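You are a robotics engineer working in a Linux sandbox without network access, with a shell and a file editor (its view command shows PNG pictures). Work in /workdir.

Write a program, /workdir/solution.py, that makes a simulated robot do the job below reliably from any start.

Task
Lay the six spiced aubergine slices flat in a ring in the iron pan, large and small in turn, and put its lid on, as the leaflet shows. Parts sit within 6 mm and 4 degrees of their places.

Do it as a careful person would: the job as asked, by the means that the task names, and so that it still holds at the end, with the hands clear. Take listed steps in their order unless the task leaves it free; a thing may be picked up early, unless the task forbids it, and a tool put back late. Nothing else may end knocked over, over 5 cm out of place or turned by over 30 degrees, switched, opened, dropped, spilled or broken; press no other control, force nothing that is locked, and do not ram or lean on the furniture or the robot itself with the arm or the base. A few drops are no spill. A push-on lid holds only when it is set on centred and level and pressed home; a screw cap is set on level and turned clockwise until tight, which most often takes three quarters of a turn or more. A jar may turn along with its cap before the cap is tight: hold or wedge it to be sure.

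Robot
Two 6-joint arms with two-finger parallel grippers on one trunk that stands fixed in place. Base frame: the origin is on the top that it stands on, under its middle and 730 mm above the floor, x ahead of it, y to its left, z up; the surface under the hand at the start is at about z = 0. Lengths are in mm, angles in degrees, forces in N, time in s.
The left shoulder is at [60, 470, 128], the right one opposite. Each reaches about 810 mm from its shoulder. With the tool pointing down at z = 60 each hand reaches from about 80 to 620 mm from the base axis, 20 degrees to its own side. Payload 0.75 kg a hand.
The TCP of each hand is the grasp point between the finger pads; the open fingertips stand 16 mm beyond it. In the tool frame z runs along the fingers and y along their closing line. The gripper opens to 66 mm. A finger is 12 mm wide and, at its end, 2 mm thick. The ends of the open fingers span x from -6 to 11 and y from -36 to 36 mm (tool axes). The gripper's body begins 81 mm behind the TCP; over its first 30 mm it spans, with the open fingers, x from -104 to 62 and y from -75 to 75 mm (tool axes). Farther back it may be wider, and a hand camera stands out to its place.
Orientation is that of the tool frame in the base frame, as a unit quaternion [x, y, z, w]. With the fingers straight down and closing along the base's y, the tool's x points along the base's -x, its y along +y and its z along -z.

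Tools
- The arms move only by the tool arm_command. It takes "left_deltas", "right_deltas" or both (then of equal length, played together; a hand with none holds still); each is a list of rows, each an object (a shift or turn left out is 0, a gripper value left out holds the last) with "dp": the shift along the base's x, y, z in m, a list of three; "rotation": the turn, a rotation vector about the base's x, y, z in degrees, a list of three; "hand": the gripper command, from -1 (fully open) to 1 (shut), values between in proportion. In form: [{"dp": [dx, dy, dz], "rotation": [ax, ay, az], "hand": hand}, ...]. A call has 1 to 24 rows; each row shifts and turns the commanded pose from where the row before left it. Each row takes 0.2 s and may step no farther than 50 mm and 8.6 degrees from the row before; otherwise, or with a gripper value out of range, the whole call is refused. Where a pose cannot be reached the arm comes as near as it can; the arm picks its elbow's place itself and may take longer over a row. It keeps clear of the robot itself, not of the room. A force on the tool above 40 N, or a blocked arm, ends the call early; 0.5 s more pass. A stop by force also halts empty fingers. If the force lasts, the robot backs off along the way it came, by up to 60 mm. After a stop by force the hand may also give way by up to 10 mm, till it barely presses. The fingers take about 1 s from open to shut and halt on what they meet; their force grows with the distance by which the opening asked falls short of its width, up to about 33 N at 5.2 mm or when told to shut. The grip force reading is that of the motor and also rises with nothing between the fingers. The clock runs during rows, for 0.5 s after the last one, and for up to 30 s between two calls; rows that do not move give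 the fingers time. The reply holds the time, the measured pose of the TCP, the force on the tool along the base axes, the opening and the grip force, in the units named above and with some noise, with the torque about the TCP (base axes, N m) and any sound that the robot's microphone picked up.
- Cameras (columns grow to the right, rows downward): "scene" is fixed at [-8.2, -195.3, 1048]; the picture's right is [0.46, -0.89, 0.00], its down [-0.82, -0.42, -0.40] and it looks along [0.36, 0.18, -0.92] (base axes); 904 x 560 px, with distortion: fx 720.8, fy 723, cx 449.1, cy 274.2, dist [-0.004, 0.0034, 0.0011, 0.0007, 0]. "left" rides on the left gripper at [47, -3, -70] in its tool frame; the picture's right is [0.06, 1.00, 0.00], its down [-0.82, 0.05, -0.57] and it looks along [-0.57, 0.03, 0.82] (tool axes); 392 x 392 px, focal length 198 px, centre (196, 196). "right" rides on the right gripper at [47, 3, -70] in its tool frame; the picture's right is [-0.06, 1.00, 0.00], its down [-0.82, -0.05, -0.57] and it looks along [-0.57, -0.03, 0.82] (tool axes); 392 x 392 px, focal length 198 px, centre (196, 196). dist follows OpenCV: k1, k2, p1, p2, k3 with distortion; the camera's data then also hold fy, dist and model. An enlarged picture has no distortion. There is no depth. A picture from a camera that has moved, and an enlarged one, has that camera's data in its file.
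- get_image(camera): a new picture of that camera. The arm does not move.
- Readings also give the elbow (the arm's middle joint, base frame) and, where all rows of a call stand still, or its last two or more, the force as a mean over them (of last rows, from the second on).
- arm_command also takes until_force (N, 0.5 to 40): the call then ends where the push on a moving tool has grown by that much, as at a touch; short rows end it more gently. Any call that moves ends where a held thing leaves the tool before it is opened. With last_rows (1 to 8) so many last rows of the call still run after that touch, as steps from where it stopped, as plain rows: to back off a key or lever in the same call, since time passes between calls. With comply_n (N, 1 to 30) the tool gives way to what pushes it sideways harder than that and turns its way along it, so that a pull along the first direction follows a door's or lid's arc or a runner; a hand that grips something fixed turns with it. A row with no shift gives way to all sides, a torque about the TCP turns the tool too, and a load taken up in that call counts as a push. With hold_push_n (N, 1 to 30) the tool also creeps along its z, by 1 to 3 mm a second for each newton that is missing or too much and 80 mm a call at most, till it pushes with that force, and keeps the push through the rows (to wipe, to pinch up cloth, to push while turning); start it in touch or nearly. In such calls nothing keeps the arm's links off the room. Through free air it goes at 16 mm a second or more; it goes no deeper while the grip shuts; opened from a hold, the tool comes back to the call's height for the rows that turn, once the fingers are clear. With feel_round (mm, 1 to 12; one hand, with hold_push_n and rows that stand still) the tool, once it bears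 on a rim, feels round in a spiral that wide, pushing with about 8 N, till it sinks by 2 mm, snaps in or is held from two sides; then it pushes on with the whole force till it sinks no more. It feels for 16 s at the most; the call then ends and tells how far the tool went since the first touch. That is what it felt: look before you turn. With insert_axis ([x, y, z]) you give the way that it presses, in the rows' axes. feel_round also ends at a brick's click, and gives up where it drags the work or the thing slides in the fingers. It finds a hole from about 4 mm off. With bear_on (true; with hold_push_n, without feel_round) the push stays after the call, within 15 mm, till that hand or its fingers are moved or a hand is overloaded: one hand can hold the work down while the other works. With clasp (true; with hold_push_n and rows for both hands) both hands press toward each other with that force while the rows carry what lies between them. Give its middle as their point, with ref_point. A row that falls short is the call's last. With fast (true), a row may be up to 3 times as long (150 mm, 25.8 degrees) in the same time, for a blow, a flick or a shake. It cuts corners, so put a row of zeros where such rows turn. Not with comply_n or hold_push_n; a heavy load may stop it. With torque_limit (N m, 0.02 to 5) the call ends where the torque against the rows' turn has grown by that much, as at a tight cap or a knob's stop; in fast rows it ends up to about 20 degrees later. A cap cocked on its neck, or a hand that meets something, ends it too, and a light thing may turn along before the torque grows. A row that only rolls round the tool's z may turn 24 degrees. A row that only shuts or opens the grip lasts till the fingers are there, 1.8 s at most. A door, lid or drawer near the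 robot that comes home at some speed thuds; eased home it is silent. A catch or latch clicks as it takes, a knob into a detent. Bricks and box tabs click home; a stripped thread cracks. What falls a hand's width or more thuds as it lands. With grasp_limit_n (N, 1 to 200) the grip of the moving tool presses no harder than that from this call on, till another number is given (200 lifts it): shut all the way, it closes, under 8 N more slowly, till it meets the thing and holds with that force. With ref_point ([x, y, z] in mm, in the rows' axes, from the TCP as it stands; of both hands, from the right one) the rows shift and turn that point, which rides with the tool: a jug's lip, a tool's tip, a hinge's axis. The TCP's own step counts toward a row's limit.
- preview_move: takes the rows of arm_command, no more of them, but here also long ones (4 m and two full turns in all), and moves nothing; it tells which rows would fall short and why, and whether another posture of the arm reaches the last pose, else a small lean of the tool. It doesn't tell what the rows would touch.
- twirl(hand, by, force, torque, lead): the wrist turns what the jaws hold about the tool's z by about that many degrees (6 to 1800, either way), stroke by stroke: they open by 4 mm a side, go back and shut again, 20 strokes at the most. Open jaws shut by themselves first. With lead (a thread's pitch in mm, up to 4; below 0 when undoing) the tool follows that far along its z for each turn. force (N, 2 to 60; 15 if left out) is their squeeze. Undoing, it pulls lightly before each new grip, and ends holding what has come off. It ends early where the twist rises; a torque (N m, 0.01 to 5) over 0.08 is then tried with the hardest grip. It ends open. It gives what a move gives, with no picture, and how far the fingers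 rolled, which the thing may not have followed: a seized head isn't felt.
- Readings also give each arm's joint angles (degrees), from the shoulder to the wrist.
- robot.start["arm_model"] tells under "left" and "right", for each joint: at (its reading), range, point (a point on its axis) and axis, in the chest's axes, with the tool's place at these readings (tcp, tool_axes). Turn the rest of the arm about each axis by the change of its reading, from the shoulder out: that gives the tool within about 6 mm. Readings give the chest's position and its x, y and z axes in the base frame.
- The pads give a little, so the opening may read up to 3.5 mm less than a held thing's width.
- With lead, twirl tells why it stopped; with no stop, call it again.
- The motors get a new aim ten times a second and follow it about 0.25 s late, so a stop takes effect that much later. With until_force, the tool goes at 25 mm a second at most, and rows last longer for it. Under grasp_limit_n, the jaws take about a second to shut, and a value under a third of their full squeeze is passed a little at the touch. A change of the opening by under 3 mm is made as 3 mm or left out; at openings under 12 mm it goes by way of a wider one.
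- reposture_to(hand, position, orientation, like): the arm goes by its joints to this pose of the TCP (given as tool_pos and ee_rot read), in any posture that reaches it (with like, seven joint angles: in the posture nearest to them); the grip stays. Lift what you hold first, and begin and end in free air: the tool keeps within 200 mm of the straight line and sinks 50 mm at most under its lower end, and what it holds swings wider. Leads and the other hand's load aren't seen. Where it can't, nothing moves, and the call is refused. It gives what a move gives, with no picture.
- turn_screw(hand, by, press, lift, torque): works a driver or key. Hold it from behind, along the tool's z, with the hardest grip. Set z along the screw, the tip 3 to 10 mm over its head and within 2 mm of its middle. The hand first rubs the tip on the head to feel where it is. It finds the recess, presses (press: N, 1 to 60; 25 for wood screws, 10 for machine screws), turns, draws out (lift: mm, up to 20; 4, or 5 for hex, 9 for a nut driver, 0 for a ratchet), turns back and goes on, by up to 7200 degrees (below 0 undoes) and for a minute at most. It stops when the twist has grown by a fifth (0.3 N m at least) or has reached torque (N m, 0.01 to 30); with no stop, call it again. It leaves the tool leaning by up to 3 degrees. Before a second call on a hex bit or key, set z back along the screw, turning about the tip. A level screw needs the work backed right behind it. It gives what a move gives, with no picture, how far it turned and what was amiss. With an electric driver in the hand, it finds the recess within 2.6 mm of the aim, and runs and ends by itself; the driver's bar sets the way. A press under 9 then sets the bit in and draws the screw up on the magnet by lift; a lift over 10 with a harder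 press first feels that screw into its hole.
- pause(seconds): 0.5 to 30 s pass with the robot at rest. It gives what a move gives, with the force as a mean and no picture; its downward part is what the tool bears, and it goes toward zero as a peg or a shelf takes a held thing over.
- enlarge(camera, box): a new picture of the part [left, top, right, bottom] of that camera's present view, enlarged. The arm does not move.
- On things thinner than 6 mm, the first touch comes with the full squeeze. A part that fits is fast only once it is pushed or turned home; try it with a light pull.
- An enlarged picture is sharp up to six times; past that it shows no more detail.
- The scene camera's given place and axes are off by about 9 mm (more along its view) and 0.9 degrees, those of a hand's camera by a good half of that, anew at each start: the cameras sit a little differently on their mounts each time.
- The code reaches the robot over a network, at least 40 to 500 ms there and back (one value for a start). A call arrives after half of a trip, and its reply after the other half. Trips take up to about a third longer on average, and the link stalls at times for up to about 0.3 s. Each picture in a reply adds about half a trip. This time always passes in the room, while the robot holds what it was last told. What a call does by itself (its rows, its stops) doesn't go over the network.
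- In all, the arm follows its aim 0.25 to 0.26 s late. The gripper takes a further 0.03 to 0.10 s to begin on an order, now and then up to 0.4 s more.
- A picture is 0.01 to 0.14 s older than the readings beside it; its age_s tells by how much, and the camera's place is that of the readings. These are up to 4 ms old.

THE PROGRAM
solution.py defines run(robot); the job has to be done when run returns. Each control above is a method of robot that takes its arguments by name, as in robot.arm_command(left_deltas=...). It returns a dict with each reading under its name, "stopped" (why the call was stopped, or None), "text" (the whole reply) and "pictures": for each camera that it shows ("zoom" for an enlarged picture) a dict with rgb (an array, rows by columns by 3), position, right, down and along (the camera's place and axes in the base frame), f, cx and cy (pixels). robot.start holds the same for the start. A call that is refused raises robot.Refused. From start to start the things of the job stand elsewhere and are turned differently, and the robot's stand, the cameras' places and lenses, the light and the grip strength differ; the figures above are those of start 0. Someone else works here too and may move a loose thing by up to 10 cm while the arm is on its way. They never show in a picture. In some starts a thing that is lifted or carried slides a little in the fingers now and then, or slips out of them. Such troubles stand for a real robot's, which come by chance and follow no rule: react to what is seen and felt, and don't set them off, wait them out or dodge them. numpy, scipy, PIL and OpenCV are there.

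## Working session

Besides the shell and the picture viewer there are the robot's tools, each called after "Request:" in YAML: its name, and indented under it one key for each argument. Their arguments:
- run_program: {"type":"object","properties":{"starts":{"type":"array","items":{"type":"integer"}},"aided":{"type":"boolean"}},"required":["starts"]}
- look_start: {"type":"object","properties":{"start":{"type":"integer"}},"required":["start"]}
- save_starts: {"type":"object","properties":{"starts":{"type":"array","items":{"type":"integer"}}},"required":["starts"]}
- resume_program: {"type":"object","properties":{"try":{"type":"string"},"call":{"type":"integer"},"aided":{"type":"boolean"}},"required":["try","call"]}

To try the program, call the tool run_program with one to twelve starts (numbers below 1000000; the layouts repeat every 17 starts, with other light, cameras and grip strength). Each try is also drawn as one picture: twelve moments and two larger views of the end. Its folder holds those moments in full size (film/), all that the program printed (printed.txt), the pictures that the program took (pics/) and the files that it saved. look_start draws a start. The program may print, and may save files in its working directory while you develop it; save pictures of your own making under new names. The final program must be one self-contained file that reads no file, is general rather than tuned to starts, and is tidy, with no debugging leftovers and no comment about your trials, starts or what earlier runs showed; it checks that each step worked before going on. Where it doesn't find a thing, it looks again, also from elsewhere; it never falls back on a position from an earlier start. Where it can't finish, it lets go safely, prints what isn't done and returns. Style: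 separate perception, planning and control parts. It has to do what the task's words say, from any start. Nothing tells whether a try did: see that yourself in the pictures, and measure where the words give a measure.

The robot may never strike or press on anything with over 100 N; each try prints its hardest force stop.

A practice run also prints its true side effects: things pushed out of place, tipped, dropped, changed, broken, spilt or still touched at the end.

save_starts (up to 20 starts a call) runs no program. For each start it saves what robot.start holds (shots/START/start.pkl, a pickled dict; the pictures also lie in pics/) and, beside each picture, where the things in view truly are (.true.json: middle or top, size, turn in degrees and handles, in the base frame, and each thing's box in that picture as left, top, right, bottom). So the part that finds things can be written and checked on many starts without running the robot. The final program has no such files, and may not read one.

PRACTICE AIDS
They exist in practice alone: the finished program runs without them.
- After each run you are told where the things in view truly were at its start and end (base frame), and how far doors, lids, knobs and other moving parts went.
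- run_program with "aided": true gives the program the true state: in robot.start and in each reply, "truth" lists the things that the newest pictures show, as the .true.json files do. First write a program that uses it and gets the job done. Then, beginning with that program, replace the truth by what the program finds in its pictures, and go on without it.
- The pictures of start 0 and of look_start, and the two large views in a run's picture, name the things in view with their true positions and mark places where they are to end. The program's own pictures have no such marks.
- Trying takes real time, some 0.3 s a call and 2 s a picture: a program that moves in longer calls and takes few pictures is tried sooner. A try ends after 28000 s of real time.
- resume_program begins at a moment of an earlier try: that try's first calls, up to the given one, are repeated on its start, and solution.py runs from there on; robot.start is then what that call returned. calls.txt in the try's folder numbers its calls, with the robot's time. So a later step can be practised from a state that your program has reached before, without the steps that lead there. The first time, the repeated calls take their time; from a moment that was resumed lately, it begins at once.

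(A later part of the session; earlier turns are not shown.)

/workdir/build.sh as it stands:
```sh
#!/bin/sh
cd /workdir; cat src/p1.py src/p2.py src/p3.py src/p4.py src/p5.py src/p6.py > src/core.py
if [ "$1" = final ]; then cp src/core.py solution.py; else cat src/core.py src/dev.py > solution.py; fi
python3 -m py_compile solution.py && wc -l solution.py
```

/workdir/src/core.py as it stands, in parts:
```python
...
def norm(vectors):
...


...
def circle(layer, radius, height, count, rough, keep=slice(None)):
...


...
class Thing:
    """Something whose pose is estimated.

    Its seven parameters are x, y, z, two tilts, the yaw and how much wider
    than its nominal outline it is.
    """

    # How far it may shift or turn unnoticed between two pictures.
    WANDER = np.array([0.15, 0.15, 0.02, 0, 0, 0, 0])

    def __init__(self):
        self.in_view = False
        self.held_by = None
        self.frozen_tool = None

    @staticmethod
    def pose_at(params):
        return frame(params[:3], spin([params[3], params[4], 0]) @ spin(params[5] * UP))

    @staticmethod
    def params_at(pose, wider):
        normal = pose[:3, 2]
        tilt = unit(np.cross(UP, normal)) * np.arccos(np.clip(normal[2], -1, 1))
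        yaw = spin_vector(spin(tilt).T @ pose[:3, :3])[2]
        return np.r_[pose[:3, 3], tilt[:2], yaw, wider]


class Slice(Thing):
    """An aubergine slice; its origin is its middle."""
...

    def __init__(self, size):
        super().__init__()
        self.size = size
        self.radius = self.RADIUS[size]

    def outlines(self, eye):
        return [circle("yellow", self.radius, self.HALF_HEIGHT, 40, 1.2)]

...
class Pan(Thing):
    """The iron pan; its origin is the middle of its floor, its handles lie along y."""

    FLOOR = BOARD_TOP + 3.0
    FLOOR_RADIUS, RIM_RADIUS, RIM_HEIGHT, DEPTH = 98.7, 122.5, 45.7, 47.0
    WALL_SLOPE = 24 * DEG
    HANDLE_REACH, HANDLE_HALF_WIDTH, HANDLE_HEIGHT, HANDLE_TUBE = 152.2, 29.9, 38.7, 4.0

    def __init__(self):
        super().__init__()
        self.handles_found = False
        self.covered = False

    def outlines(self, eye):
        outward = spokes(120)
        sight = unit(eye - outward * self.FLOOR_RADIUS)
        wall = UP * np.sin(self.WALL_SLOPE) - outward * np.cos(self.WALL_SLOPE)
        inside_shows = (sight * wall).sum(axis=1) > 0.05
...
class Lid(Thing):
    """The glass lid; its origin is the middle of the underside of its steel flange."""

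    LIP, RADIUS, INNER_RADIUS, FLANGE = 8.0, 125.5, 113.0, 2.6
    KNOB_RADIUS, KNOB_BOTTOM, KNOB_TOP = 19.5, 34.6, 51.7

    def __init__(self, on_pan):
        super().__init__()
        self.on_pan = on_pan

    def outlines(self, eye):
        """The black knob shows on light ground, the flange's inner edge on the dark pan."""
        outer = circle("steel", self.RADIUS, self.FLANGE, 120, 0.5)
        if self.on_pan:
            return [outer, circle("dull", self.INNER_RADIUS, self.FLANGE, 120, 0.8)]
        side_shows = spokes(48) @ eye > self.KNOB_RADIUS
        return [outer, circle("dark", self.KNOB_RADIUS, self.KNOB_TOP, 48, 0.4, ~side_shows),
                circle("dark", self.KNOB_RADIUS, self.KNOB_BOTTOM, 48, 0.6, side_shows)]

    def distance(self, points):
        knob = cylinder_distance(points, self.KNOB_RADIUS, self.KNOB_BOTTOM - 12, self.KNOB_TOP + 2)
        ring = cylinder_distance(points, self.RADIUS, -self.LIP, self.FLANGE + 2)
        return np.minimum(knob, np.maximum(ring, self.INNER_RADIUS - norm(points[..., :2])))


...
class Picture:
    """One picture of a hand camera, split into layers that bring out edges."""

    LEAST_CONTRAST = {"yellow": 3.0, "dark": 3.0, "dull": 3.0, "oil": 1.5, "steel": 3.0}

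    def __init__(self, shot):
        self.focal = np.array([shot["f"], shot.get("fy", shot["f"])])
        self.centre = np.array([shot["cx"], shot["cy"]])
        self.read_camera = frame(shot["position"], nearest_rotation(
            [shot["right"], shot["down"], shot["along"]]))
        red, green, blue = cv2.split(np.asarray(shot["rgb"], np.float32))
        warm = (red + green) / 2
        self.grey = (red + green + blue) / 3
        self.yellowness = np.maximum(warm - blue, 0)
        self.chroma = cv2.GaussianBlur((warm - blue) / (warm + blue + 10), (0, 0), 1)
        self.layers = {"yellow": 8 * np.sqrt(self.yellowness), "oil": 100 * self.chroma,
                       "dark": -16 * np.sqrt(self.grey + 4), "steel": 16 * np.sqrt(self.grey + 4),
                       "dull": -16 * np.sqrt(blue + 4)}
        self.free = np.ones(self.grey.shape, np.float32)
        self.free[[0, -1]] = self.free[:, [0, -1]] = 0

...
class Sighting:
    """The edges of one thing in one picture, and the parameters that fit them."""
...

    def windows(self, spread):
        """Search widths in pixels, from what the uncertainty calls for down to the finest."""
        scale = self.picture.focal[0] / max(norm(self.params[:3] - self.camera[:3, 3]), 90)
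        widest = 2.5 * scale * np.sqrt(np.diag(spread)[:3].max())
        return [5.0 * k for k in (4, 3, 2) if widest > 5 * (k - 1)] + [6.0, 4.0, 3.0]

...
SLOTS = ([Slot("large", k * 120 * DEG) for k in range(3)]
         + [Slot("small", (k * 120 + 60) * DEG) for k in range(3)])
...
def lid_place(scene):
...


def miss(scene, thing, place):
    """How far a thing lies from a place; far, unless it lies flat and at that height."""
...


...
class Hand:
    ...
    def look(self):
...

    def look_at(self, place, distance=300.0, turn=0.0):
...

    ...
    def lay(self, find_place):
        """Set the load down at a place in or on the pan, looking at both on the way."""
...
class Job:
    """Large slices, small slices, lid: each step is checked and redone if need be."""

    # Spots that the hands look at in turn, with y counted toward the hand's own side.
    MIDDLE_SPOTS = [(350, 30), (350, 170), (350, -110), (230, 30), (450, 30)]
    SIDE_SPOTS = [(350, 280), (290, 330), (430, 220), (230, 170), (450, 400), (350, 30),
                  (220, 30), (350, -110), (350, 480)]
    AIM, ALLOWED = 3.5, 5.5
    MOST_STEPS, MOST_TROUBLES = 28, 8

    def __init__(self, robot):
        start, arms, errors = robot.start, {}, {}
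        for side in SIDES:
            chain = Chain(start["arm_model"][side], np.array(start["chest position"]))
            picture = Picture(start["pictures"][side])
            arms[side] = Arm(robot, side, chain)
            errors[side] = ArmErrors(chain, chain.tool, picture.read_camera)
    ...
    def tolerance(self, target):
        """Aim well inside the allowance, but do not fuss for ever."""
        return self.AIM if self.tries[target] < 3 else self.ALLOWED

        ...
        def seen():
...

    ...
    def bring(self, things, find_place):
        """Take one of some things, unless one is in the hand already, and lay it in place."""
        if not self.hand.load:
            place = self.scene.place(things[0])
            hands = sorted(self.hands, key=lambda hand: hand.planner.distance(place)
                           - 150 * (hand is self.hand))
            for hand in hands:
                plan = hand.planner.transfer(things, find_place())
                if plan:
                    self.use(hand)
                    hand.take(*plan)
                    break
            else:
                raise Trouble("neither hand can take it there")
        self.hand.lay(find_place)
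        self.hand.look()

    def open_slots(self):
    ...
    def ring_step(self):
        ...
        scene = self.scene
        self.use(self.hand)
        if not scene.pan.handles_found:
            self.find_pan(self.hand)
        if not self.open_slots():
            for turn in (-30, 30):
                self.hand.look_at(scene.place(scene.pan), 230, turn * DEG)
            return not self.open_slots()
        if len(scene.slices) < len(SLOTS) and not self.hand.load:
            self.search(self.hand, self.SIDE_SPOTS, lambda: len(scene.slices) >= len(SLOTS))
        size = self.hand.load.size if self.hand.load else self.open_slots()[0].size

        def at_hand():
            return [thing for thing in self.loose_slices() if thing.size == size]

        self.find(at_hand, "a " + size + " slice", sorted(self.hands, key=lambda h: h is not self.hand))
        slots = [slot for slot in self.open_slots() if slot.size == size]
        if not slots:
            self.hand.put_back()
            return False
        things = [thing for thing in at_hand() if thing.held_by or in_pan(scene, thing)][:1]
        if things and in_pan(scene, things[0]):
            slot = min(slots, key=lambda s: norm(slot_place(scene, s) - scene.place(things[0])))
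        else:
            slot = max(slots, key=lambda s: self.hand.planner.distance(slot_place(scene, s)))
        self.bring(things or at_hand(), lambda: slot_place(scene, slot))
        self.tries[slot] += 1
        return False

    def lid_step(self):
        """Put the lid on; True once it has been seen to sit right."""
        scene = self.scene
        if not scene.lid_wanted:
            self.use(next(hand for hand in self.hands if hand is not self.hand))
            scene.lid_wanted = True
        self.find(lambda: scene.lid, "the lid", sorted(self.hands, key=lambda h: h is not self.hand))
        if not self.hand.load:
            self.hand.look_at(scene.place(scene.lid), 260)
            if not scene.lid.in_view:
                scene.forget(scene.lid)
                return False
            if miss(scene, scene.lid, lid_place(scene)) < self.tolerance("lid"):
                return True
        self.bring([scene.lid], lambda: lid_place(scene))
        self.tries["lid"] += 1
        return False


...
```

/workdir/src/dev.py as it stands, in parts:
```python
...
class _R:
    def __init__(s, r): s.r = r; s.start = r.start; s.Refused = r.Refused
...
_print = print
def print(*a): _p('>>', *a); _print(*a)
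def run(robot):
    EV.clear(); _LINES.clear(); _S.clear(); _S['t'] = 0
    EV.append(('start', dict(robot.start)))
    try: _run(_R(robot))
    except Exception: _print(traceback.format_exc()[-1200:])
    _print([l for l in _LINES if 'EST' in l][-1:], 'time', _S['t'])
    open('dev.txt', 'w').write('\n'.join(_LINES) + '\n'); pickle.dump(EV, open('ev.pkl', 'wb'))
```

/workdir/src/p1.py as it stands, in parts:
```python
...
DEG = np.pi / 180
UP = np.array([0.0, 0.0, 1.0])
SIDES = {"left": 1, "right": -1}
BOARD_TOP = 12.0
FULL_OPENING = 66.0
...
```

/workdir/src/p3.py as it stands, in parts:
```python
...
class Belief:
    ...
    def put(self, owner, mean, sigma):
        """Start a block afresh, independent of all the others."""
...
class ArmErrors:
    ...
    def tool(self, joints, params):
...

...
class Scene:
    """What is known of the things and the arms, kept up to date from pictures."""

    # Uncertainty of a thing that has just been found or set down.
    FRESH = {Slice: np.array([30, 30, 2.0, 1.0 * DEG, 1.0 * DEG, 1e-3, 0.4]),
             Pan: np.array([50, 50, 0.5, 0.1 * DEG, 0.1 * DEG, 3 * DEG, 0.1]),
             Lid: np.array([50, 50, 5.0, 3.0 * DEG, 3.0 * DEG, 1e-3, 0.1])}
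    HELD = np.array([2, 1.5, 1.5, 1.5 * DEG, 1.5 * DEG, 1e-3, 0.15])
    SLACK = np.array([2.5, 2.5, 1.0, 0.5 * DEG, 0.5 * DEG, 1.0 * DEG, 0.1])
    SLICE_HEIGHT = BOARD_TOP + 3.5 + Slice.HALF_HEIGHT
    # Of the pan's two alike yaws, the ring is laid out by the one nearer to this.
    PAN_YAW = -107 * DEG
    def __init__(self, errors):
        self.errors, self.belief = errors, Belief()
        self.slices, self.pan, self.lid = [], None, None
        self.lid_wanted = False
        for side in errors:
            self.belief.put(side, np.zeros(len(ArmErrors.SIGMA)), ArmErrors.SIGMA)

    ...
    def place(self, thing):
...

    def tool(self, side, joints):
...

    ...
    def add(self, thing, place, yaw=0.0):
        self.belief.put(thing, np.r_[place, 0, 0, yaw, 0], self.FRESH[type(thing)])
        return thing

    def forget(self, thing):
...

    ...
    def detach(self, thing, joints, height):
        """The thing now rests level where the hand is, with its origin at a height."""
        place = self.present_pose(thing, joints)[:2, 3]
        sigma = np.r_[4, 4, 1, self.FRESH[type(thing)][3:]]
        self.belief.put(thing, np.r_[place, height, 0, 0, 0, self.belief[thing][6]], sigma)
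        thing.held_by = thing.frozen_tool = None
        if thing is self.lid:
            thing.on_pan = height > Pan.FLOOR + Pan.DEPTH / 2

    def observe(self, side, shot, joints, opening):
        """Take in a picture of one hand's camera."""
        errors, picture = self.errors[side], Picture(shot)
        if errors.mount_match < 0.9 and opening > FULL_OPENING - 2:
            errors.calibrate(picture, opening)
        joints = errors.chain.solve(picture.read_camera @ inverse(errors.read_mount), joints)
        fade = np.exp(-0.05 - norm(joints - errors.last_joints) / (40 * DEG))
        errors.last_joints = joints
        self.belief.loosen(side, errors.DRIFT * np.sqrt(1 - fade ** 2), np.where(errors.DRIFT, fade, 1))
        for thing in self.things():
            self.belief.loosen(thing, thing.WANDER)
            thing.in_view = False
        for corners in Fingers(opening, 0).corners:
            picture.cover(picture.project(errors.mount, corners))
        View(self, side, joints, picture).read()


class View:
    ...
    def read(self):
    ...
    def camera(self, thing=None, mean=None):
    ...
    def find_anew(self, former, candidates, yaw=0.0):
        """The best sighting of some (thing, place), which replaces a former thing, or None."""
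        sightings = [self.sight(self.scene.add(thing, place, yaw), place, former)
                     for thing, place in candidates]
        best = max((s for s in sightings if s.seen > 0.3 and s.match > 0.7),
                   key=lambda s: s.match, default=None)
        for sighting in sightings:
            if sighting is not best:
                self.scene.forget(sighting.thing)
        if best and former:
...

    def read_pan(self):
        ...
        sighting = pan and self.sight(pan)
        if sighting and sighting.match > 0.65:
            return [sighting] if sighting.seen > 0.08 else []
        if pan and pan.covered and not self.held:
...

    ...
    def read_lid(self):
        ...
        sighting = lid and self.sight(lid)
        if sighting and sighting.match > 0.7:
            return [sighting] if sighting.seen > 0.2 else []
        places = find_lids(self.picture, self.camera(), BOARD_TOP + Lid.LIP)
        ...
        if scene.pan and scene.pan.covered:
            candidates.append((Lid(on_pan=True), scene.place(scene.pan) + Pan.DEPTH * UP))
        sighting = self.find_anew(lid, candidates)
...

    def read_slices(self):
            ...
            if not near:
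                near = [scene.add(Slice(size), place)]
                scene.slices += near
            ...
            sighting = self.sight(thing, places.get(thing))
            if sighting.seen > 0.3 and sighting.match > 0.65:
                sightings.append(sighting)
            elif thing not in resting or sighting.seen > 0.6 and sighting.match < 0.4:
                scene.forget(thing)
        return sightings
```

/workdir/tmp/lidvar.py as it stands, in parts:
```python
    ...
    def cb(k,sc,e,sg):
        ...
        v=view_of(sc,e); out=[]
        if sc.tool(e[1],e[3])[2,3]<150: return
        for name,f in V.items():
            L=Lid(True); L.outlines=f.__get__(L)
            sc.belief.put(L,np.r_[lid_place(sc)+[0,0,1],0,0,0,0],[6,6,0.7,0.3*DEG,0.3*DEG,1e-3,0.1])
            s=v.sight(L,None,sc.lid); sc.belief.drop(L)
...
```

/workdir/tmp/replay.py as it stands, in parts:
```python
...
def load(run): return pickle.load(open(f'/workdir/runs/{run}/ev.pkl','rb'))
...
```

```bash
cd /workdir && python3 - <<'E'
def sub(f,a,b,n=1):
    s=open(f).read(); assert s.count(a)>=1,(f,a); open(f,'w').write(s.replace(a,b) if n==0 else s.replace(a,b,n))
p2,p3,p4,p5,p6=[f'src/p{i}.py' for i in range(2,7)]
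sub(p2,'''    Its seven parameters are x, y, z, two tilts, the yaw and how much wider
    than its nominal outline it is.
    """
''','''    Its seven parameters are x, y, z, two tilts, the yaw and how much wider
    than its nominal outline it is. Each kind tells its outlines as seen from
    an eye, the distance of points from it, and the doubt about its parameters
    when it has just been found.
    """
''')
sub(p2,'''    def __init__(self, size):
        super().__init__()
        self.size = size
        self.radius = self.RADIUS[size]
''','''    def __init__(self, size, stray):
        super().__init__()
        self.size, self.radius, self.stray = size, self.RADIUS[size], stray

    def doubt(self):
        """A slice that has strayed may lie on anything, and aslant."""
        height, tilt = (8.0, 10 * DEG) if self.stray else (2.0, 1 * DEG)
        return np.array([30, 30, height, tilt, tilt, 1e-3, 0.4])
''')
sub(p2,'''        self.covered = False

''','''        self.covered = False

    def doubt(self):
        return np.array([50, 50, 0.5, 0.1 * DEG, 0.1 * DEG, 3 * DEG, 0.1])

''')
sub(p2,"RIM_HEIGHT, DEPTH = 98.7, 122.5, 45.7, 47.0","RIM_HEIGHT, DEPTH = 98.7, 122.5, 45.7, 47.0\n    LID_SEAT = 48.0")
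sub(p2,'''        self.on_pan = on_pan

''','''        self.on_pan = on_pan

    def doubt(self):
        height, tilt = (0.7, 0.3 * DEG) if self.on_pan else (5.0, 3 * DEG)
        return np.array([50, 50, height, tilt, tilt, 1e-3, 0.1])

''')
sub(p2,'''        outer = circle("steel", self.RADIUS, self.FLANGE, 120, 0.5)
        if self.on_pan:
            return [outer, circle("dull", self.INNER_RADIUS, self.FLANGE, 120, 0.8)]''','''        outer = circle("steel", self.RADIUS, self.FLANGE, 120, 0.7)
        if self.on_pan:
            return [outer, circle("dull", self.INNER_RADIUS, self.FLANGE, 120, 2.0)]''')
sub(p2,"8.0, 125.5, 113.0, 2.6","8.0, 125.5, 114.0, 2.6")
s=open(p3).read()
a=s.index("    # Uncertainty of a thing that has just"); b=s.index("    HELD = ")
s=s[:a]+"    # Doubt about a thing's parameters once it is gripped, and what a fit may add to it.\n"+s[b:]
open(p3,'w').write(s)
sub(p3,"self.FRESH[type(thing)])\n        return thing","thing.doubt())\n        return thing")
s=open(p3).read()
a=s.index("        sigma = np.r_[4, 4, 1, self.FRESH"); b=s.index("    def observe(self")
s=s[:a]+'''        if thing is self.lid:
            thing.on_pan = height > Pan.FLOOR + Pan.DEPTH / 2
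        else:
            thing.stray = False
        self.belief.put(thing, np.r_[place, height, 0, 0, 0, self.belief[thing][6]],
                        np.minimum(thing.doubt(), [4, 4, 1, 1, 1, 1, 1]))
        thing.held_by = thing.frozen_tool = None

'''+s[b:]
open(p3,'w').write(s)
sub(p3,"        self.lid_wanted = False\n","        self.lid_wanted = self.all_slices_found = False\n")
sub(p3,"scene.add(Slice(size), place)]","scene.add(Slice(size, scene.all_slices_found), place)]")
sub(p3,"""                scene.forget(thing)
        return sightings""","""                scene.forget(thing)
        scene.all_slices_found |= len(scene.slices) >= SLICE_COUNT
        return sightings""")
sub('src/p1.py',"BOARD_TOP = 12.0","SLICE_COUNT = 6\nBOARD_TOP = 12.0")
sub(p3,"s.seen > 0.3 and s.match > 0.7),","s.seen > 0.3 and s.match > s.thing.least_match()),")
sub(p3,"if sighting and sighting.match > 0.7:\n","if sighting and sighting.match > lid.least_match():\n")
sub(p3,"if sighting and sighting.match > 0.65:\n","if sighting and sighting.match > pan.least_match():\n")
sub(p3,"sighting.seen > 0.3 and sighting.match > 0.65:","sighting.seen > 0.3 and sighting.match > thing.least_match():")
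sub(p3,"scene.place(scene.pan) + Pan.DEPTH * UP","scene.place(scene.pan) + Pan.LID_SEAT * UP")
sub(p4,"Pan.DEPTH * UP","Pan.LID_SEAT * UP")
sub(p2,'''    @staticmethod
    def pose_at(params):''','''    def least_match(self):
        """The share of its unhidden outline that has to be found in a picture."""
        return 0.68

    @staticmethod
    def pose_at(params):''')
sub(p2,'''    def outlines(self, eye):
        """The black knob''','''    def least_match(self):
        return 0.6 if self.on_pan else 0.7

    def outlines(self, eye):
        """The black knob''')
sub(p6,'''            self.hand.look_at(scene.place(scene.lid), 260)
            if not scene.lid.in_view:
                scene.forget(scene.lid)
                return False
            if miss(scene, scene.lid, lid_place(scene)) < self.tolerance("lid"):
''','''            if not self.inspect_lid():
                scene.forget(scene.lid)
                return False
            if miss(scene, scene.lid, lid_place(scene)) < self.tolerance("lid"):
''')
sub(p6,'''    def lid_step(self):''','''    def inspect_lid(self):
        """Look at the lid from several sides; whether it was seen."""
        sights = 0
        for turn in (-25, 25, 0):
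            self.hand.look_at(self.scene.place(self.scene.lid), 260, turn * DEG)
            sights += self.scene.lid.in_view
            if sights > self.scene.lid.on_pan:
                break
        return sights > 0

    def lid_step(self):''')
sub(p6,"    AIM, ALLOWED = 3.5, 5.5\n","    SLICE_AIM, LID_AIM, ALLOWED = 3.7, 4.5, 5.5\n")
sub(p6,"return self.AIM if self.tries[target] < 3 else self.ALLOWED",'aim = self.LID_AIM if target == "lid" else self.SLICE_AIM\n        return aim if self.tries[target] < 3 else self.ALLOWED')
sub(p6,"len(scene.slices) < len(SLOTS)","len(scene.slices) < SLICE_COUNT")
sub(p6,"len(scene.slices) >= len(SLOTS)","len(scene.slices) >= SLICE_COUNT")
# dev: score against the truth
sub('src/dev.py',"""    _print([l for l in _LINES if 'EST' in l][-1:], 'time', _S['t'])""","""    _print('takes', sum(l.startswith('TAKE') for l in _LINES), 'warn', sum('!!' in l for l in _LINES), *[l for l in _LINES if 'EST' in l][-1:])""")
E
./build.sh; cd tmp; python3 lidchk.py 012_start2 012_start6 012_start1 011_start0 | grep -v "^3\|^4[0-3]" | head -50
```

```text
1605 solution.py
== 012_start2
50 Lid:0.92/0.93 Pan:0.31/0.97 est [  -2.2 -368.4  -41.9] [-0.   0.4] true [   0. -366.  -44.] 0
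51 Lid:0.86/0.98 est [  -1.9 -368.3  -41.3] [-0.3  0.6] true [   0. -366.  -44.] 0
52 Lid:0.64/0.95 est [  -2.  -367.6  -41.9] [-0.4  0.6] true [   0. -366.  -44.] 0
53 Lid:0.55/0.98 est [  -2.2 -367.3  -42.7] [-0.4  0.6] true [   0. -366.  -44.] 0
54 Pan:0.22/0.92 est [-0.9  0.5 19.4] [-0.4  0.6] true [ 0.  0. 19.] 0
55 Pan:0.23/0.76 est [-2.2 -1.3 21.6] [-0.4  0.6] true [ 1. -2. 22.] 4
56 Lid:0.32/0.63 est [ 3.8 -7.6  2.2] [-0.2 -0. ] true [4. 0. 0.] 0
57 Lid:0.83/0.61 est [ 3.3 -0.4  1. ] [-0.2 -0.1] true [4. 0. 0.] 0
58  est [ 3.3 -0.4  1. ] [-0.2 -0.1] true [4. 0. 0.] 0
59 Pan:0.19/0.75 est [ 3.7 -0.3  1. ] [-0.2 -0.1] true [4. 0. 0.] 0
60 Pan:0.14/0.83 est [ 3.6 -0.3  1. ] [-0.2 -0.1] true [4. 0. 0.] 0
61 Lid:1.00/0.65 Pan:0.41/0.80 est [ 3.5 -6.   2.1] [-1.3 -0.4] true [4. 0. 0.] 0
62  est [ 3.5 -6.   2.1] [-1.3 -0.4] true [4. 0. 0.] 0
63 Lid:0.72/0.65 Pan:0.54/0.79 est [ 5.9 -4.3  2.9] [-1.6 -0.9] true [4. 0. 0.] 0
== 012_start6
44 Pan:0.29/0.73 est [-4.5 -1.6 16.9] [-0.4  0. ] true [-5. -3. 17.] 2
45 Pan:0.30/0.90 est [-5.8  1.5 -1.1] [0. 0.] true [-7. -2.  3.] 2
46 Lid:0.86/0.74 Pan:0.66/0.80 est [-10.9  -1.3   0.8] [-0.3 -0.3] true [-7. -2.  3.] 2
47 Pan:0.10/0.85 est [-11.   -1.3   0.8] [-0.3 -0.3] true [-7. -2.  3.] 2
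48 Pan:0.10/1.00 est [-11.   -1.3   0.8] [-0.3 -0.3] true [-7. -2.  3.] 2
49  est [-11.   -1.3   0.8] [-0.3 -0.3] true [-7. -2.  3.] 2
50 Lid:0.93/0.75 Pan:0.47/0.91 est [-7.4 -0.9  0.5] [-1.   0.5] true [-7. -2.  3.] 2
51  est [-7.4 -0.9  0.5] [-1.   0.5] true [-7. -2.  3.] 2
52 Lid:0.85/0.74 Pan:0.68/0.85 est [-10.   -1.2   1.6] [-1.3  0.5] true [-7. -2.  3.] 2
== 012_start1
44 Pan:0.22/1.00 est [-1.1  1.7 17.8] [-0.5  0.1] true [ 0.  0. 19.] 3
45 Lid:0.34/0.73 Pan:0.23/0.78 est [-0.2 -8.   3.4] [-0.2 -0.1] true [-1.  2.  0.] 0
46 Lid:0.86/0.81 Pan:0.62/0.82 est [-1.2  3.6 -0.6] [-0.4  0. ] true [-1.  2.  0.] 0
47 Lid:0.65/0.85 Pan:0.40/0.89 est [-0.9  3.5 -0.7] [-0.3 -0. ] true [-1.  2.  0.] 0
48 Lid:0.56/0.83 Pan:0.22/0.92 est [-0.8  3.4 -0.8] [-0.2 -0.1] true [-1.  2.  0.] 0
49 Pan:0.23/0.92 est [ 0.8 -0.2 18.9] [-0.2 -0.1] true [ 2. -2. 20.] 0
50 Pan:0.22/1.00 est [-1.7  2.  17.4] [-0.2 -0.1] true [ 0.  0. 19.] 3
51 Lid:0.43/0.64 Pan:0.21/0.97 est [-0.3  2.7 -1.5] [-0.3 -0.3] true [1. 1. 0.] 0
52 Lid:0.82/0.79 Pan:0.70/0.81 est [-0.9  1.9 -1.5] [-0.3 -0.6] true [1. 1. 0.] 0
== 011_start0
44 Pan:0.25/0.85 est [-2.3 -1.3 19.7] [-0.1  0.1] true [-3. -2. 20.] 0
45 Pan:0.24/0.90 est [-2.3 -0.8 15.5] [-0.1  0.1] true [-2.  0. 16.] 2
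46 Pan:0.24/0.82 est [-1.  -2.2 -1.1] [0. 0.] true [ 0. -1.  0.] 0
47 Lid:0.81/0.81 Pan:0.69/0.81 est [-1.7 -0.3 -0.5] [ 0.1 -0.3] true [ 0. -1.  0.] 0
```

```bash
cd /workdir && python3 - <<'E'
def sub(f,a,b,n=1):
    s=open(f).read(); assert s.count(a)>=1,(f,a); open(f,'w').write(s.replace(a,b) if n==0 else s.replace(a,b,n))
p2,p3,p4,p5,p6=[f'src/p{i}.py' for i in range(2,7)]
sub(p2,'''"dull": -16 * np.sqrt(blue + 4)}''','''"black": -40 * np.log(self.grey + 6)}''')
sub(p2,'"dull": 3.0','"black": 3.0')
sub(p2,'circle("dull", self.INNER_RADIUS, self.FLANGE, 120, 2.0)','circle("black", self.INNER_RADIUS, self.FLANGE, 120, 1.2)')
sub(p2,"8.0, 125.5, 114.0, 2.6","8.0, 125.5, 113.0, 2.6")
s=open('tmp/lidvar.py').read()
a=s.index("V={"); b=s.index("res={v")
s=s[:a]+'''def mk(r,h,ro,ro2=0.7): return lambda s,eye:[circle("steel",125.5,2.6,120,ro2),circle("black",r,h,120,ro)]
V={'a':mk(113,2.6,1.2),'b':mk(112,2.6,1.2),'c':mk(113,0,1.2),'d':mk(113,-2,1.5),'e':mk(112.5,0,2.0),'f':mk(113,0,1.5,1.0)}
'''+s[b:]
s=s.replace("if sc.tool(e[1],e[3])[2,3]<150: return","if sc.tool(e[1],e[3])[2,3]<150 or norm((v.camera()[:3,3]-sc.place(sc.pan))[:2])>170: return").replace("lid_place(sc)+[0,0,1]","lid_place(sc)")
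open('tmp/lidvar.py','w').write(s)
E
./build.sh; cd tmp; python3 lidvar.py 012_start2 012_start6 012_start1 012_start4 011_start0
```

```text
1605 solution.py
start2 57 r [4. 0. 0.]  -0.4   0.5 0.71 |  -0.6   0.0 0.77 |  -0.5   0.4 0.77 |  -0.6   0.5 0.76 |  -0.7   0.2 0.77 |  -0.5   0.4 0.78 |
start2 63 r [4. 0. 0.]  -1.0  -0.6 0.73 |  -0.8  -0.9 0.77 |  -0.5  -0.5 0.74 |  -0.6  -0.5 0.70 |  -0.6  -0.9 0.77 |  -0.5  -0.4 0.78 |
start6 46 r [-7. -2.  3.]  -2.5   1.5 0.62 |  -2.6   1.2 0.65 |  -2.4   1.5 0.63 |  -2.6   1.6 0.70 |  -2.8   1.5 0.75 |  -2.5   1.5 0.66 |
start6 52 r [-7. -2.  3.]  -3.3   0.9 0.56 |  -2.4   0.9 0.81 |  -3.2   1.0 0.66 |  -2.9   1.0 0.70 |  -2.4   1.1 0.82 |  -3.2   1.0 0.74 |
start6 54 r [-7. -2.  3.]  -8.1  -4.0 0.49 |  -6.7  -2.5 0.38 |  -6.5  -2.6 0.43 |  -5.4  -2.5 0.55 |  -5.4  -2.0 0.60 |  -6.3  -2.8 0.50 |
start6 61 l [-7. -2.  3.]  -1.5   1.1 0.72 |  -1.6   0.9 0.85 |  -2.1   0.8 0.78 |  -2.4   0.7 0.74 |  -2.0   0.8 0.86 |  -1.9   0.8 0.85 |
start6 63 l [-7. -2.  3.]   1.0   6.5 0.57 |   0.9   5.8 0.59 |   1.5   7.8 0.59 |  -3.1  -0.2 0.77 |  -2.8  -0.7 0.95 |  -1.2   3.7 0.78 |
start1 46 r [-1.  2.  0.]  -0.3   2.1 0.82 |  -0.8   1.8 0.86 |  -0.6   2.2 0.84 |  -0.6   2.2 0.82 |  -0.8   2.1 0.84 |  -0.6   2.2 0.84 |
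start1 47 r [-1.  2.  0.]   0.1   1.1 0.89 |   0.1   1.0 0.94 |   0.5   1.4 0.94 |   1.0   1.5 0.94 |   0.7   1.3 0.93 |   0.6   1.4 0.94 |
start1 52 r [1. 1. 0.]  -1.4   1.6 0.80 |  -1.6   1.2 0.85 |  -1.4   1.6 0.81 |  -1.4   1.5 0.82 |  -1.6   1.4 0.84 |  -1.4   1.5 0.84 |
start4 46 r [-3.  1.  0.]  -0.2   0.7 0.82 |  -0.4   0.3 0.85 |  -0.2   0.7 0.82 |  -0.4   0.6 0.77 |  -0.4   0.5 0.83 |  -0.2   0.6 0.82 |
start0 47 r [ 0. -1.  0.]  -0.5   0.5 0.78 |  -0.9   0.1 0.86 |  -0.8   0.6 0.82 |  -1.0   0.6 0.79 |  -1.1   0.5 0.82 |  -0.8   0.6 0.82 |
a rms flat 1.55 max 2.8 rms tilted 4.35 match min 0.49 med 0.74 neg max 0.59 19 25
b rms flat 1.41 max 2.1 rms tilted 3.77 match min 0.38 med 0.85 neg max 0.60 19 25
c rms flat 1.28 max 2.3 rms tilted 4.24 match min 0.43 med 0.78 neg max 0.56 19 25
d rms flat 1.32 max 2.2 rms tilted 3.26 match min 0.55 med 0.77 neg max 0.46 19 25
e rms flat 1.50 max 2.3 rms tilted 3.04 match min 0.60 med 0.84 neg max 0.51 19 25
f rms flat 1.81 max 4.1 rms tilted 3.50 match min 0.50 med 0.82 neg max 0.54 19 25
```

```bash
cd /workdir && python3 - <<'E'
def sub(f,a,b,n=1):
    s=open(f).read(); assert s.count(a)>=1,(f,a); open(f,'w').write(s.replace(a,b) if n==0 else s.replace(a,b,n))
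p2,p3,p4,p5,p6=[f'src/p{i}.py' for i in range(2,7)]
sub(p2,'circle("black", self.INNER_RADIUS, self.FLANGE, 120, 1.2)','circle("black", self.INNER_RADIUS, 0, 120, 2.0)')
sub(p2,"8.0, 125.5, 113.0, 2.6","8.0, 125.5, 112.5, 2.6")
sub(p2,'''    def least_match(self):
        """The share of its unhidden outline that has to be found in a picture."""
        return 0.68
''','''    def demands(self):
        """The least share of its outline to be in sight, and of that to be found."""
        return 0.3, 0.65
''')
sub(p2,'''    def least_match(self):
        return 0.6 if self.on_pan else 0.7
''','''    def demands(self):
        return (0.6, 0.62) if self.on_pan else (0.3, 0.7)
''')
sub(p2,'''0.1 * DEG, 3 * DEG, 0.1])

''','''0.1 * DEG, 3 * DEG, 0.1])

    def demands(self):
        return (0.08, 0.65) if self.handles_found else (0.3, 0.7)

''')
sub(p2,'''    def windows(self, spread):''','''    def convincing(self):
        least_seen, least_match = self.thing.demands()
        return self.seen > least_seen and self.match > least_match

    def windows(self, spread):''')
sub(p3,'''        best = max((s for s in sightings if s.seen > 0.3 and s.match > s.thing.least_match()),
                   key=lambda s: s.match, default=None)''','''        best = max(filter(Sighting.convincing, sightings), key=lambda s: s.match, default=None)''')
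sub(p3,'''        if sighting and sighting.match > pan.least_match():
            return [sighting] if sighting.seen > 0.08 else []
''','''        if sighting and sighting.convincing():
            return [sighting]
''')
sub(p3,'''        if sighting and sighting.match > lid.least_match():
            return [sighting] if sighting.seen > 0.2 else []
''','''        if sighting and sighting.convincing():
            return [sighting]
''')
sub(p3,"if sighting.seen > 0.3 and sighting.match > thing.least_match():","if sighting.convincing():")
sub(p6,'''        self.hand.lay(find_place)
        self.hand.look()
''','''        self.hand.lay(find_place)
''')
sub(p6,'''        self.tries[slot] += 1
''','''        self.tries[slot] += 1
        self.hand.look()
''')
E
./build.sh; cd tmp; python3 lidchk.py 012_start2 012_start1 | tail -26
```

```text
1611 solution.py
53 Lid:0.55/0.98 est [  -3.7 -367.1  -43. ] [-0.4  0.6] true [   0. -366.  -44.] 0
54 Pan:0.23/0.89 est [-0.8  0.5 19.3] [-0.4  0.6] true [ 0.  0. 19.] 0
55 Pan:0.22/0.72 est [-2.2 -1.4 21.5] [-0.4  0.6] true [ 1. -2. 22.] 4
56 Pan:0.23/0.70 est [ 0.8  2.  -1.1] [0. 0.] true [4. 0. 0.] 0
57 Lid:0.83/0.78 Pan:0.72/0.67 est [ 3.2  0.7 -0.7] [0.1 0. ] true [4. 0. 0.] 0
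58 Pan:0.22/0.69 est [  3.3 -15.9  -0.6] [0.1 0. ] true [4. 0. 0.] 0
59 Pan:0.12/0.80 est [  3.4 -15.1  -0.6] [0.1 0. ] true [4. 0. 0.] 0
60 Pan:0.15/0.80 est [ 3.4  2.1 -0.6] [0.1 0. ] true [4. 0. 0.] 0
61 Lid:1.00/0.73 Pan:0.42/0.91 est [ 3.4  1.  -0. ] [-0.1 -0.1] true [4. 0. 0.] 0
62  est [ 3.4  1.  -0. ] [-0.1 -0.1] true [4. 0. 0.] 0
63 Lid:0.74/0.78 Pan:0.55/0.86 est [ 3.4 -0.3  0.2] [0. 0.] true [4. 0. 0.] 0
== 012_start1
39 Lid:0.74/0.93 Pan:0.23/0.89 est [ -90.8 -279.2  -43.6] [-0.5  0.3] true [ -92. -280.  -44.] 0
40 Lid:0.86/0.97 Pan:0.47/0.94 est [ -90.1 -281.1  -42.9] [-0.7  0.2] true [ -92. -280.  -44.] 0
41 Lid:0.65/0.96 Pan:0.39/0.82 est [ -90.1 -281.1  -43. ] [-0.6  0.1] true [ -92. -280.  -44.] 0
42 Lid:0.57/0.99 Pan:0.38/0.70 est [ -90.  -281.4  -43. ] [-0.5  0.1] true [ -92. -280.  -44.] 0
43 Pan:0.22/1.00 est [ 0.6 -0.9 17.2] [-0.5  0.1] true [ 1. -2. 18.] 1
44 Pan:0.22/1.00 est [-1.1  1.7 17.8] [-0.5  0.1] true [ 0.  0. 19.] 3
45 Pan:0.20/0.94 est [-0.9  4.6 -1. ] [0. 0.] true [-1.  2.  0.] 0
46 Lid:0.81/0.85 Pan:0.68/0.82 est [-1.1  3.6 -0.6] [-0.2 -0.1] true [-1.  2.  0.] 0
47 Pan:0.43/0.90 est [-1.2  3.6 -0.6] [-0.2 -0.1] true [-1.  2.  0.] 0
48 Pan:0.21/0.91 est [-1.1  3.6 -0.6] [-0.2 -0.1] true [-1.  2.  0.] 0
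49 Pan:0.23/0.92 est [ 0.4  0.  19. ] [-0.2 -0.1] true [ 2. -2. 20.] 0
50 Pan:0.22/1.00 est [-2.1  2.3 17.6] [-0.2 -0.1] true [ 0.  0. 19.] 3
51 Pan:0.21/0.97 est [-0.7  4.  -1. ] [0. 0.] true [1. 1. 0.] 0
52 Lid:0.81/0.84 Pan:0.68/0.81 est [ 0.2  2.  -0.6] [-0.2 -0.1] true [1. 1. 0.] 0
```

Request:
run_program:
  starts: [3,5,7,8,9,10]
  aided: true

```text
start 3: the program ran to its end; ended at 402 s after 189 calls; force stops 0; side effects: none; picture: runs/013_start3/film.png
truly, at the start (base frame, mm): iron pan middle [334.0, 21.0, 37.0], turned -93.0 degrees; large spiced slice middle [254.0, 322.0, 25.0], turned -93.0 degrees; small spiced slice middle [251.0, 238.0, 25.0], turned -23.0 degrees; large spiced slice middle [339.0, 234.0, 25.0], turned 47.0 degrees; small spiced slice middle [430.0, 314.0, 25.0], turned 117.0 degrees; large spiced slice middle [426.0, 230.0, 25.0], turned -173.0 degrees; small spiced slice middle [342.0, 318.0, 25.0], turned -103.0 degrees; domed pan lid middle [286.0, -314.0, 43.0], turned 90.0 degrees; red towel middle [271.0, 478.0, 25.0], its own corners [[364.0, 406.0, 1.0], [257.0, 498.0, 1.0], [221.0, 412.0, 1.0], [352.0, 522.0, 1.0]], 21% lying open; slice tray middle [340.0, 276.0, 18.0], turned -93.0 degrees
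truly, at the end (base frame, mm): iron pan middle [334.0, 21.0, 37.0], turned -93.0 degrees; large spiced slice middle [280.0, 54.0, 25.0], turned -117.0 degrees; small spiced slice middle [388.0, -13.0, 25.0], turned -71.0 degrees; large spiced slice middle [330.0, -43.0, 25.0], turned 26.0 degrees; small spiced slice middle [336.0, 83.0, 25.0], turned 96.0 degrees; large spiced slice middle [390.0, 51.0, 25.0], turned -151.0 degrees; small spiced slice middle [276.0, -9.0, 25.0], turned -136.0 degrees; domed pan lid middle [334.0, 19.0, 87.0], turned 107.0 degrees; red towel middle [271.0, 478.0, 25.0], its own corners [[364.0, 406.0, 1.0], [257.0, 498.0, 1.0], [221.0, 412.0, 1.0], [352.0, 522.0, 1.0]], 21% lying open; slice tray middle [340.0, 276.0, 18.0], turned -93.0 degrees
Done.
takes 7 warn 0   EST [1.0, 0.7, 1.3, 0.4, 3.3, 2.1] pan [333.6  19.5 -92.7] lid [-0.4 -1.9  1.3] [ 0.  -0.9]

start 5: the program ran to its end; ended at 380 s after 175 calls; force stops 0; side effects: none; picture: runs/013_start5/film.png
truly, at the start (base frame, mm): iron pan middle [336.0, 13.0, 37.0], turned -89.0 degrees; large spiced slice middle [239.0, 308.0, 25.0], turned -89.0 degrees; small spiced slice middle [240.0, 224.0, 25.0], turned -19.0 degrees; large spiced slice middle [328.0, 226.0, 25.0], turned 51.0 degrees; small spiced slice middle [414.0, 311.0, 25.0], turned 121.0 degrees; large spiced slice middle [416.0, 227.0, 25.0], turned -169.0 degrees; small spiced slice middle [327.0, 310.0, 25.0], turned -99.0 degrees; domed pan lid middle [344.0, -324.0, 43.0], turned 84.0 degrees; red towel middle [271.0, 478.0, 25.0], its own corners [[364.0, 406.0, 1.0], [257.0, 498.0, 1.0], [221.0, 412.0, 1.0], [352.0, 522.0, 1.0]], 21% lying open; slice tray middle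 [327.0, 268.0, 18.0], turned -89.0 degrees
truly, at the end (base frame, mm): iron pan middle [336.0, 13.0, 37.0], turned -89.0 degrees; large spiced slice middle [280.0, 45.0, 25.0], turned -101.0 degrees; small spiced slice middle [393.0, -17.0, 25.0], turned -60.0 degrees; large spiced slice middle [390.0, 46.0, 25.0], turned -24.0 degrees; small spiced slice middle [334.0, 77.0, 25.0], turned 125.0 degrees; large spiced slice middle [337.0, -53.0, 25.0], turned 160.0 degrees; small spiced slice middle [282.0, -19.0, 25.0], turned -127.0 degrees; domed pan lid middle [335.0, 12.0, 87.0], turned 117.0 degrees; slice tray middle [327.0, 268.0, 18.0], turned -89.0 degrees; white styling board middle [332.0, -7.0, 6.0], turned -89.0 degrees
Done.
takes 7 warn 0   EST [2.0, 1.0, 2.3, 1.6, 1.7, 0.9] pan [335.3  10.7 -88.7] lid [-1.4 -0.2  0.6] [-0.3 -0.6]

start 7: the program ran to its end; ended at 311 s after 182 calls; force stops 0; side effects: none; picture: runs/013_start7/film.png
truly, at the start (base frame, mm): iron pan middle [343.0, 70.0, 37.0], turned -91.0 degrees; large spiced slice middle [257.0, 368.0, 25.0], turned -91.0 degrees; small spiced slice middle [255.0, 284.0, 25.0], turned -21.0 degrees; large spiced slice middle [343.0, 283.0, 25.0], turned 49.0 degrees; small spiced slice middle [433.0, 365.0, 25.0], turned 119.0 degrees; large spiced slice middle [431.0, 281.0, 25.0], turned -171.0 degrees; small spiced slice middle [345.0, 366.0, 25.0], turned -101.0 degrees; domed pan lid middle [274.0, -248.0, 43.0], turned -55.0 degrees; slice tray middle [344.0, 325.0, 18.0], turned -91.0 degrees; red towel middle [271.0, 528.0, 25.0], its own corners [[364.0, 456.0, 1.0], [257.0, 548.0, 1.0], [221.0, 462.0, 1.0], [352.0, 572.0, 1.0]], 21% lying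 open
truly, at the end (base frame, mm): iron pan middle [343.0, 70.0, 37.0], turned -91.0 degrees; large spiced slice middle [398.0, 102.0, 25.0], turned -59.0 degrees; small spiced slice middle [288.0, 38.0, 25.0], turned -35.0 degrees; large spiced slice middle [344.0, 5.0, 25.0], turned 13.0 degrees; small spiced slice middle [344.0, 136.0, 25.0], turned 135.0 degrees; large spiced slice middle [289.0, 103.0, 25.0], turned 142.0 degrees; small spiced slice middle [397.0, 36.0, 25.0], turned 173.0 degrees; domed pan lid middle [342.0, 70.0, 87.0], turned -47.0 degrees; slice tray middle [344.0, 325.0, 18.0], turned -91.0 degrees; red towel middle [271.0, 528.0, 25.0], its own corners [[364.0, 456.0, 1.0], [257.0, 548.0, 1.0], [221.0, 462.0, 1.0], [352.0, 572.0, 1.0]], 21% lying open; white styling board middle [338.0, 50.0, 6.0], turned -91.0 degrees
Done.
takes 7 warn 0   EST [2.0, 2.7, 1.2, 0.6, 2.9, 0.7] pan [351.4  64.4 -92.3] lid [-1.3 -0.  -0.5] [-0.4 -0.2]

start 8: the program ran to its end; ended at 331 s after 187 calls; force stops 0; side effects: none; picture: runs/013_start8/film.png
truly, at the start (base frame, mm): iron pan middle [337.0, 17.0, 37.0], turned -89.0 degrees; large spiced slice middle [237.0, 311.0, 25.0], turned -89.0 degrees; small spiced slice middle [239.0, 227.0, 25.0], turned -19.0 degrees; large spiced slice middle [327.0, 230.0, 25.0], turned 51.0 degrees; small spiced slice middle [412.0, 316.0, 25.0], turned 121.0 degrees; large spiced slice middle [414.0, 232.0, 25.0], turned -169.0 degrees; small spiced slice middle [325.0, 313.0, 25.0], turned -99.0 degrees; domed pan lid middle [361.0, -282.0, 43.0], turned -107.0 degrees; slice tray middle [326.0, 272.0, 18.0], turned -89.0 degrees; red towel middle [271.0, 478.0, 25.0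], its own corners [[364.0, 406.0, 1.0], [257.0, 498.0, 1.0], [221.0, 412.0, 1.0], [352.0, 522.0, 1.0]], 21% lying open
truly, at the end (base frame, mm): iron pan middle [337.0, 17.0, 37.0], turned -89.0 degrees; large spiced slice middle [279.0, 48.0, 25.0], turned -103.0 degrees; small spiced slice middle [394.0, -14.0, 25.0], turned -68.0 degrees; large spiced slice middle [341.0, -46.0, 25.0], turned 27.0 degrees; small spiced slice middle [284.0, -16.0, 25.0], turned 85.0 degrees; large spiced slice middle [390.0, 50.0, 25.0], turned -127.0 degrees; small spiced slice middle [334.0, 81.0, 25.0], turned -82.0 degrees; domed pan lid middle [337.0, 13.0, 87.0], turned -78.0 degrees; red towel middle [271.0, 478.0, 25.0], its own corners [[364.0, 406.0, 1.0], [257.0, 498.0, 1.0], [221.0, 412.0, 1.0], [352.0, 522.0, 1.0]], 21% lying open; slice tray middle [326.0, 272.0, 18.0], turned -89.0 degrees
Done.
takes 7 warn 0   EST [2.3, 1.7, 3.2, 1.9, 2.3, 0.4] pan [326.1  11.  -88.8] lid [-0.4 -2.5  2.6] [ 0.7 -1.4]

start 9: the program ran to its end; ended at 352 s after 186 calls; force stops 0; side effects: none; picture: runs/013_start9/film.png
truly, at the start (base frame, mm): iron pan middle [347.0, -27.0, 37.0], turned -91.0 degrees; large spiced slice middle [260.0, 271.0, 25.0], turned -91.0 degrees; small spiced slice middle [259.0, 188.0, 25.0], turned -21.0 degrees; large spiced slice middle [347.0, 186.0, 25.0], turned 49.0 degrees; small spiced slice middle [436.0, 268.0, 25.0], turned 119.0 degrees; large spiced slice middle [434.0, 184.0, 25.0], turned -171.0 degrees; small spiced slice middle [348.0, 270.0, 25.0], turned -101.0 degrees; domed pan lid middle [285.0, -342.0, 43.0], turned -87.0 degrees; white styling board middle [342.0, -47.0, 6.0],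 turned -91.0 degrees; slice tray middle [347.0, 228.0, 18.0], turned -91.0 degrees; red towel middle [271.0, 428.0, 25.0], its own corners [[364.0, 356.0, 1.0], [257.0, 448.0, 1.0], [221.0, 362.0, 1.0], [352.0, 472.0, 1.0]], 21% lying open; pan leaflet middle [646.0, -70.0, 133.0], turned -90.0 degrees
truly, at the end (base frame, mm): iron pan middle [347.0, -27.0, 37.0], turned -91.0 degrees; large spiced slice middle [293.0, 4.0, 25.0], turned -104.0 degrees; small spiced slice middle [403.0, -62.0, 25.0], turned -57.0 degrees; large spiced slice middle [405.0, 3.0, 25.0], turned 89.0 degrees; small spiced slice middle [349.0, 36.0, 25.0], turned 110.0 degrees; large spiced slice middle [346.0, -90.0, 25.0], turned 163.0 degrees; small spiced slice middle [291.0, -59.0, 25.0], turned -137.0 degrees; domed pan lid middle [347.0, -29.0, 87.0], turned -59.0 degrees; red towel middle [271.0, 428.0, 25.0], its own corners [[364.0, 356.0, 1.0], [257.0, 448.0, 1.0], [221.0, 362.0, 1.0], [352.0, 472.0, 1.0]], 21% lying open; slice tray middle [347.0, 228.0, 18.0], turned -91.0 degrees; white styling board middle [342.0, -47.0, 6.0], turned -91.0 degrees; pan leaflet middle [646.0, -70.0, 133.0], turned -90.0 degrees
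Done.
takes 7 warn 0   EST [0.8, 2.9, 1.3, 2.5, 1.3, 1.7] pan [340.9 -25.1 -90.3] lid [-1.2 -1.1  3.5] [ 0.3 -1.5]

start 10: the program ran to its end; ended at 299 s after 171 calls; force stops 0; side effects: none; picture: runs/013_start10/film.png
truly, at the start (base frame, mm): iron pan middle [356.0, 50.0, 37.0], turned -90.0 degrees; large spiced slice middle [263.0, 347.0, 25.0], turned -90.0 degrees; small spiced slice middle [263.0, 263.0, 25.0], turned -20.0 degrees; large spiced slice middle [351.0, 263.0, 25.0], turned 50.0 degrees; small spiced slice middle [439.0, 347.0, 25.0], turned 120.0 degrees; large spiced slice middle [439.0, 263.0, 25.0], turned -170.0 degrees; small spiced slice middle [351.0, 347.0, 25.0], turned -100.0 degrees; domed pan lid middle [336.0, -278.0, 43.0], turned -21.0 degrees; slice tray middle [351.0, 305.0, 18.0], turned -90.0 degrees; red towel middle [271.0, 528.0, 25.0], its own corners [[364.0, 456.0, 1.0], [257.0, 548.0, 1.0], [221.0, 462.0, 1.0], [352.0, 572.0, 1.0]], 21% lying open; white styling board middle [351.0, 30.0, 6.0], turned -90.0 degrees
truly, at the end (base frame, mm): iron pan middle [356.0, 50.0, 37.0], turned -90.0 degrees; large spiced slice middle [411.0, 83.0, 25.0], turned -58.0 degrees; small spiced slice middle [301.0, 18.0, 25.0], turned -32.0 degrees; large spiced slice middle [356.0, -13.0, 25.0], turned 10.0 degrees; small spiced slice middle [356.0, 113.0, 25.0], turned 93.0 degrees; large spiced slice middle [299.0, 83.0, 25.0], turned 155.0 degrees; small spiced slice middle [412.0, 19.0, 25.0], turned -179.0 degrees; domed pan lid middle [355.0, 47.0, 87.0], turned 5.0 degrees; slice tray middle [351.0, 305.0, 18.0], turned -90.0 degrees; red towel middle [271.0, 528.0, 25.0], its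 own corners [[364.0, 456.0, 1.0], [257.0, 548.0, 1.0], [221.0, 462.0, 1.0], [352.0, 572.0, 1.0]], 21% lying open; white styling board middle [351.0, 30.0, 6.0], turned -90.0 degrees
Done.
takes 7 warn 0   EST [0.2, 1.2, 3.0, 1.3, 1.6, 1.0] pan [360.6  52.1 -89.2] lid [-1.1 -2.3  0.7] [ 0.4 -1.3]
```

```bash
cd /workdir && python3 - <<'E'
def sub(f,a,b,n=1):
    s=open(f).read(); assert s.count(a)>=1,(f,a); open(f,'w').write(s.replace(a,b) if n==0 else s.replace(a,b,n))
E
cat > tmp/score.py <<'E'
import sys,pickle,numpy as np,glob
np.set_printoptions(suppress=True, precision=1, linewidth=220)
def score(truth):
    pan=next(t for t in truth if t['name']=='iron pan'); c=np.array(pan['centre'][:2]); out=[]
    for size,off in (('large',0),('small',60)):
        for k in range(3):
            a=np.radians(pan['yaw']+off+120*k); p=c+64*np.array([np.cos(a),np.sin(a)])
            out.append(min([np.linalg.norm(np.array(t['centre'][:2])-p)+(50 if abs(t['centre'][2]-25)>2 or t.get('tilt',0)>3 else 0) for t in truth if t['name'].startswith(size)]+[99]))
    lid=[t for t in truth if 'lid' in t['name']]
    return np.array(out),(np.array(lid[0]['centre'])-pan['centre']-[0,0,50],lid[0].get('tilt')) if lid else None
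if __name__=='__main__':
  for d in sorted(sum([glob.glob('/workdir/runs/'+a+'*') for a in sys.argv[1:]],[])):
    EV=pickle.load(open(d+'/ev.pkl','rb')); O=[e for e in EV if e[0]=='observe']
    known=[(t['name'],np.array(t['centre'])) for t in EV[0][1]['truth']]; notes=[]; held=False; k=-1; fresh=False
    for e in EV[1:]:
        if e[0]=='attach': held=True
        if e[0]=='detach': held=False; fresh=True
        if e[0]=='observe':
            k+=1
            for t in e[6]:
                c=np.array(t['centre'])
                if not any(n==t['name'] and np.linalg.norm(c-p)<2.5 for n,p in known) and any(n==t['name'] for n,p in known):
                    if held and c[2]>27: continue
                    if not (fresh and abs(c[1]-O[-1][6][0]['centre'][1])<400 and ('slice' in t['name'] or 'lid' in t['name']) and np.linalg.norm(c[:2]-[p for n,p in known if n=='iron pan'][0][:2])<75): notes.append((k,t['name'],t['centre'],t.get('tilt')))
                    known.append((t['name'],c))
    print(d.split('/')[-1],*score(O[-1][6]),notes[:6])
E
python3 tmp/score.py 011 012 013
```

```text
011_start0 [1.2 1.1 2.  1.5 1.1 2. ] (array([ 0., -1.,  0.]), 0) []
012_start1 [2.  1.  1.  2.2 0.9 0.1] (array([1., 1., 0.]), 0) []
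012_start2 [1.4 1.7 0.6 2.1 1.  0.4] (array([4., 0., 0.]), 0) []
012_start4 [0.  1.1 1.7 1.9 0.  1.7] (array([-3.,  1.,  0.]), 0) []
012_start6 [2.8 1.9 0.4 2.8 3.  1.1] (array([-7., -2.,  3.]), 2) []
013_start10 [1.  1.1 1.9 1.2 1.  0.4] (array([-1., -3.,  0.]), 0) []
013_start3 [0.7 1.4 1.9 0.9 2.3 1.4] (array([ 0., -2.,  0.]), 0) []
013_start5 [2.  0.9 1.  1.5 0.9 1.3] (array([-1., -1.,  0.]), 0) []
013_start7 [2.3 1.4 0.9 1.3 2.  1.4] (array([-1.,  0.,  0.]), 0) []
013_start8 [3.  1.9 2.  1.  1.9 1.9] (array([ 0., -4.,  0.]), 0) []
013_start9 [1.  2.3 2.1 2.3 1.3 1. ] (array([ 0., -2.,  0.]), 0) []
```

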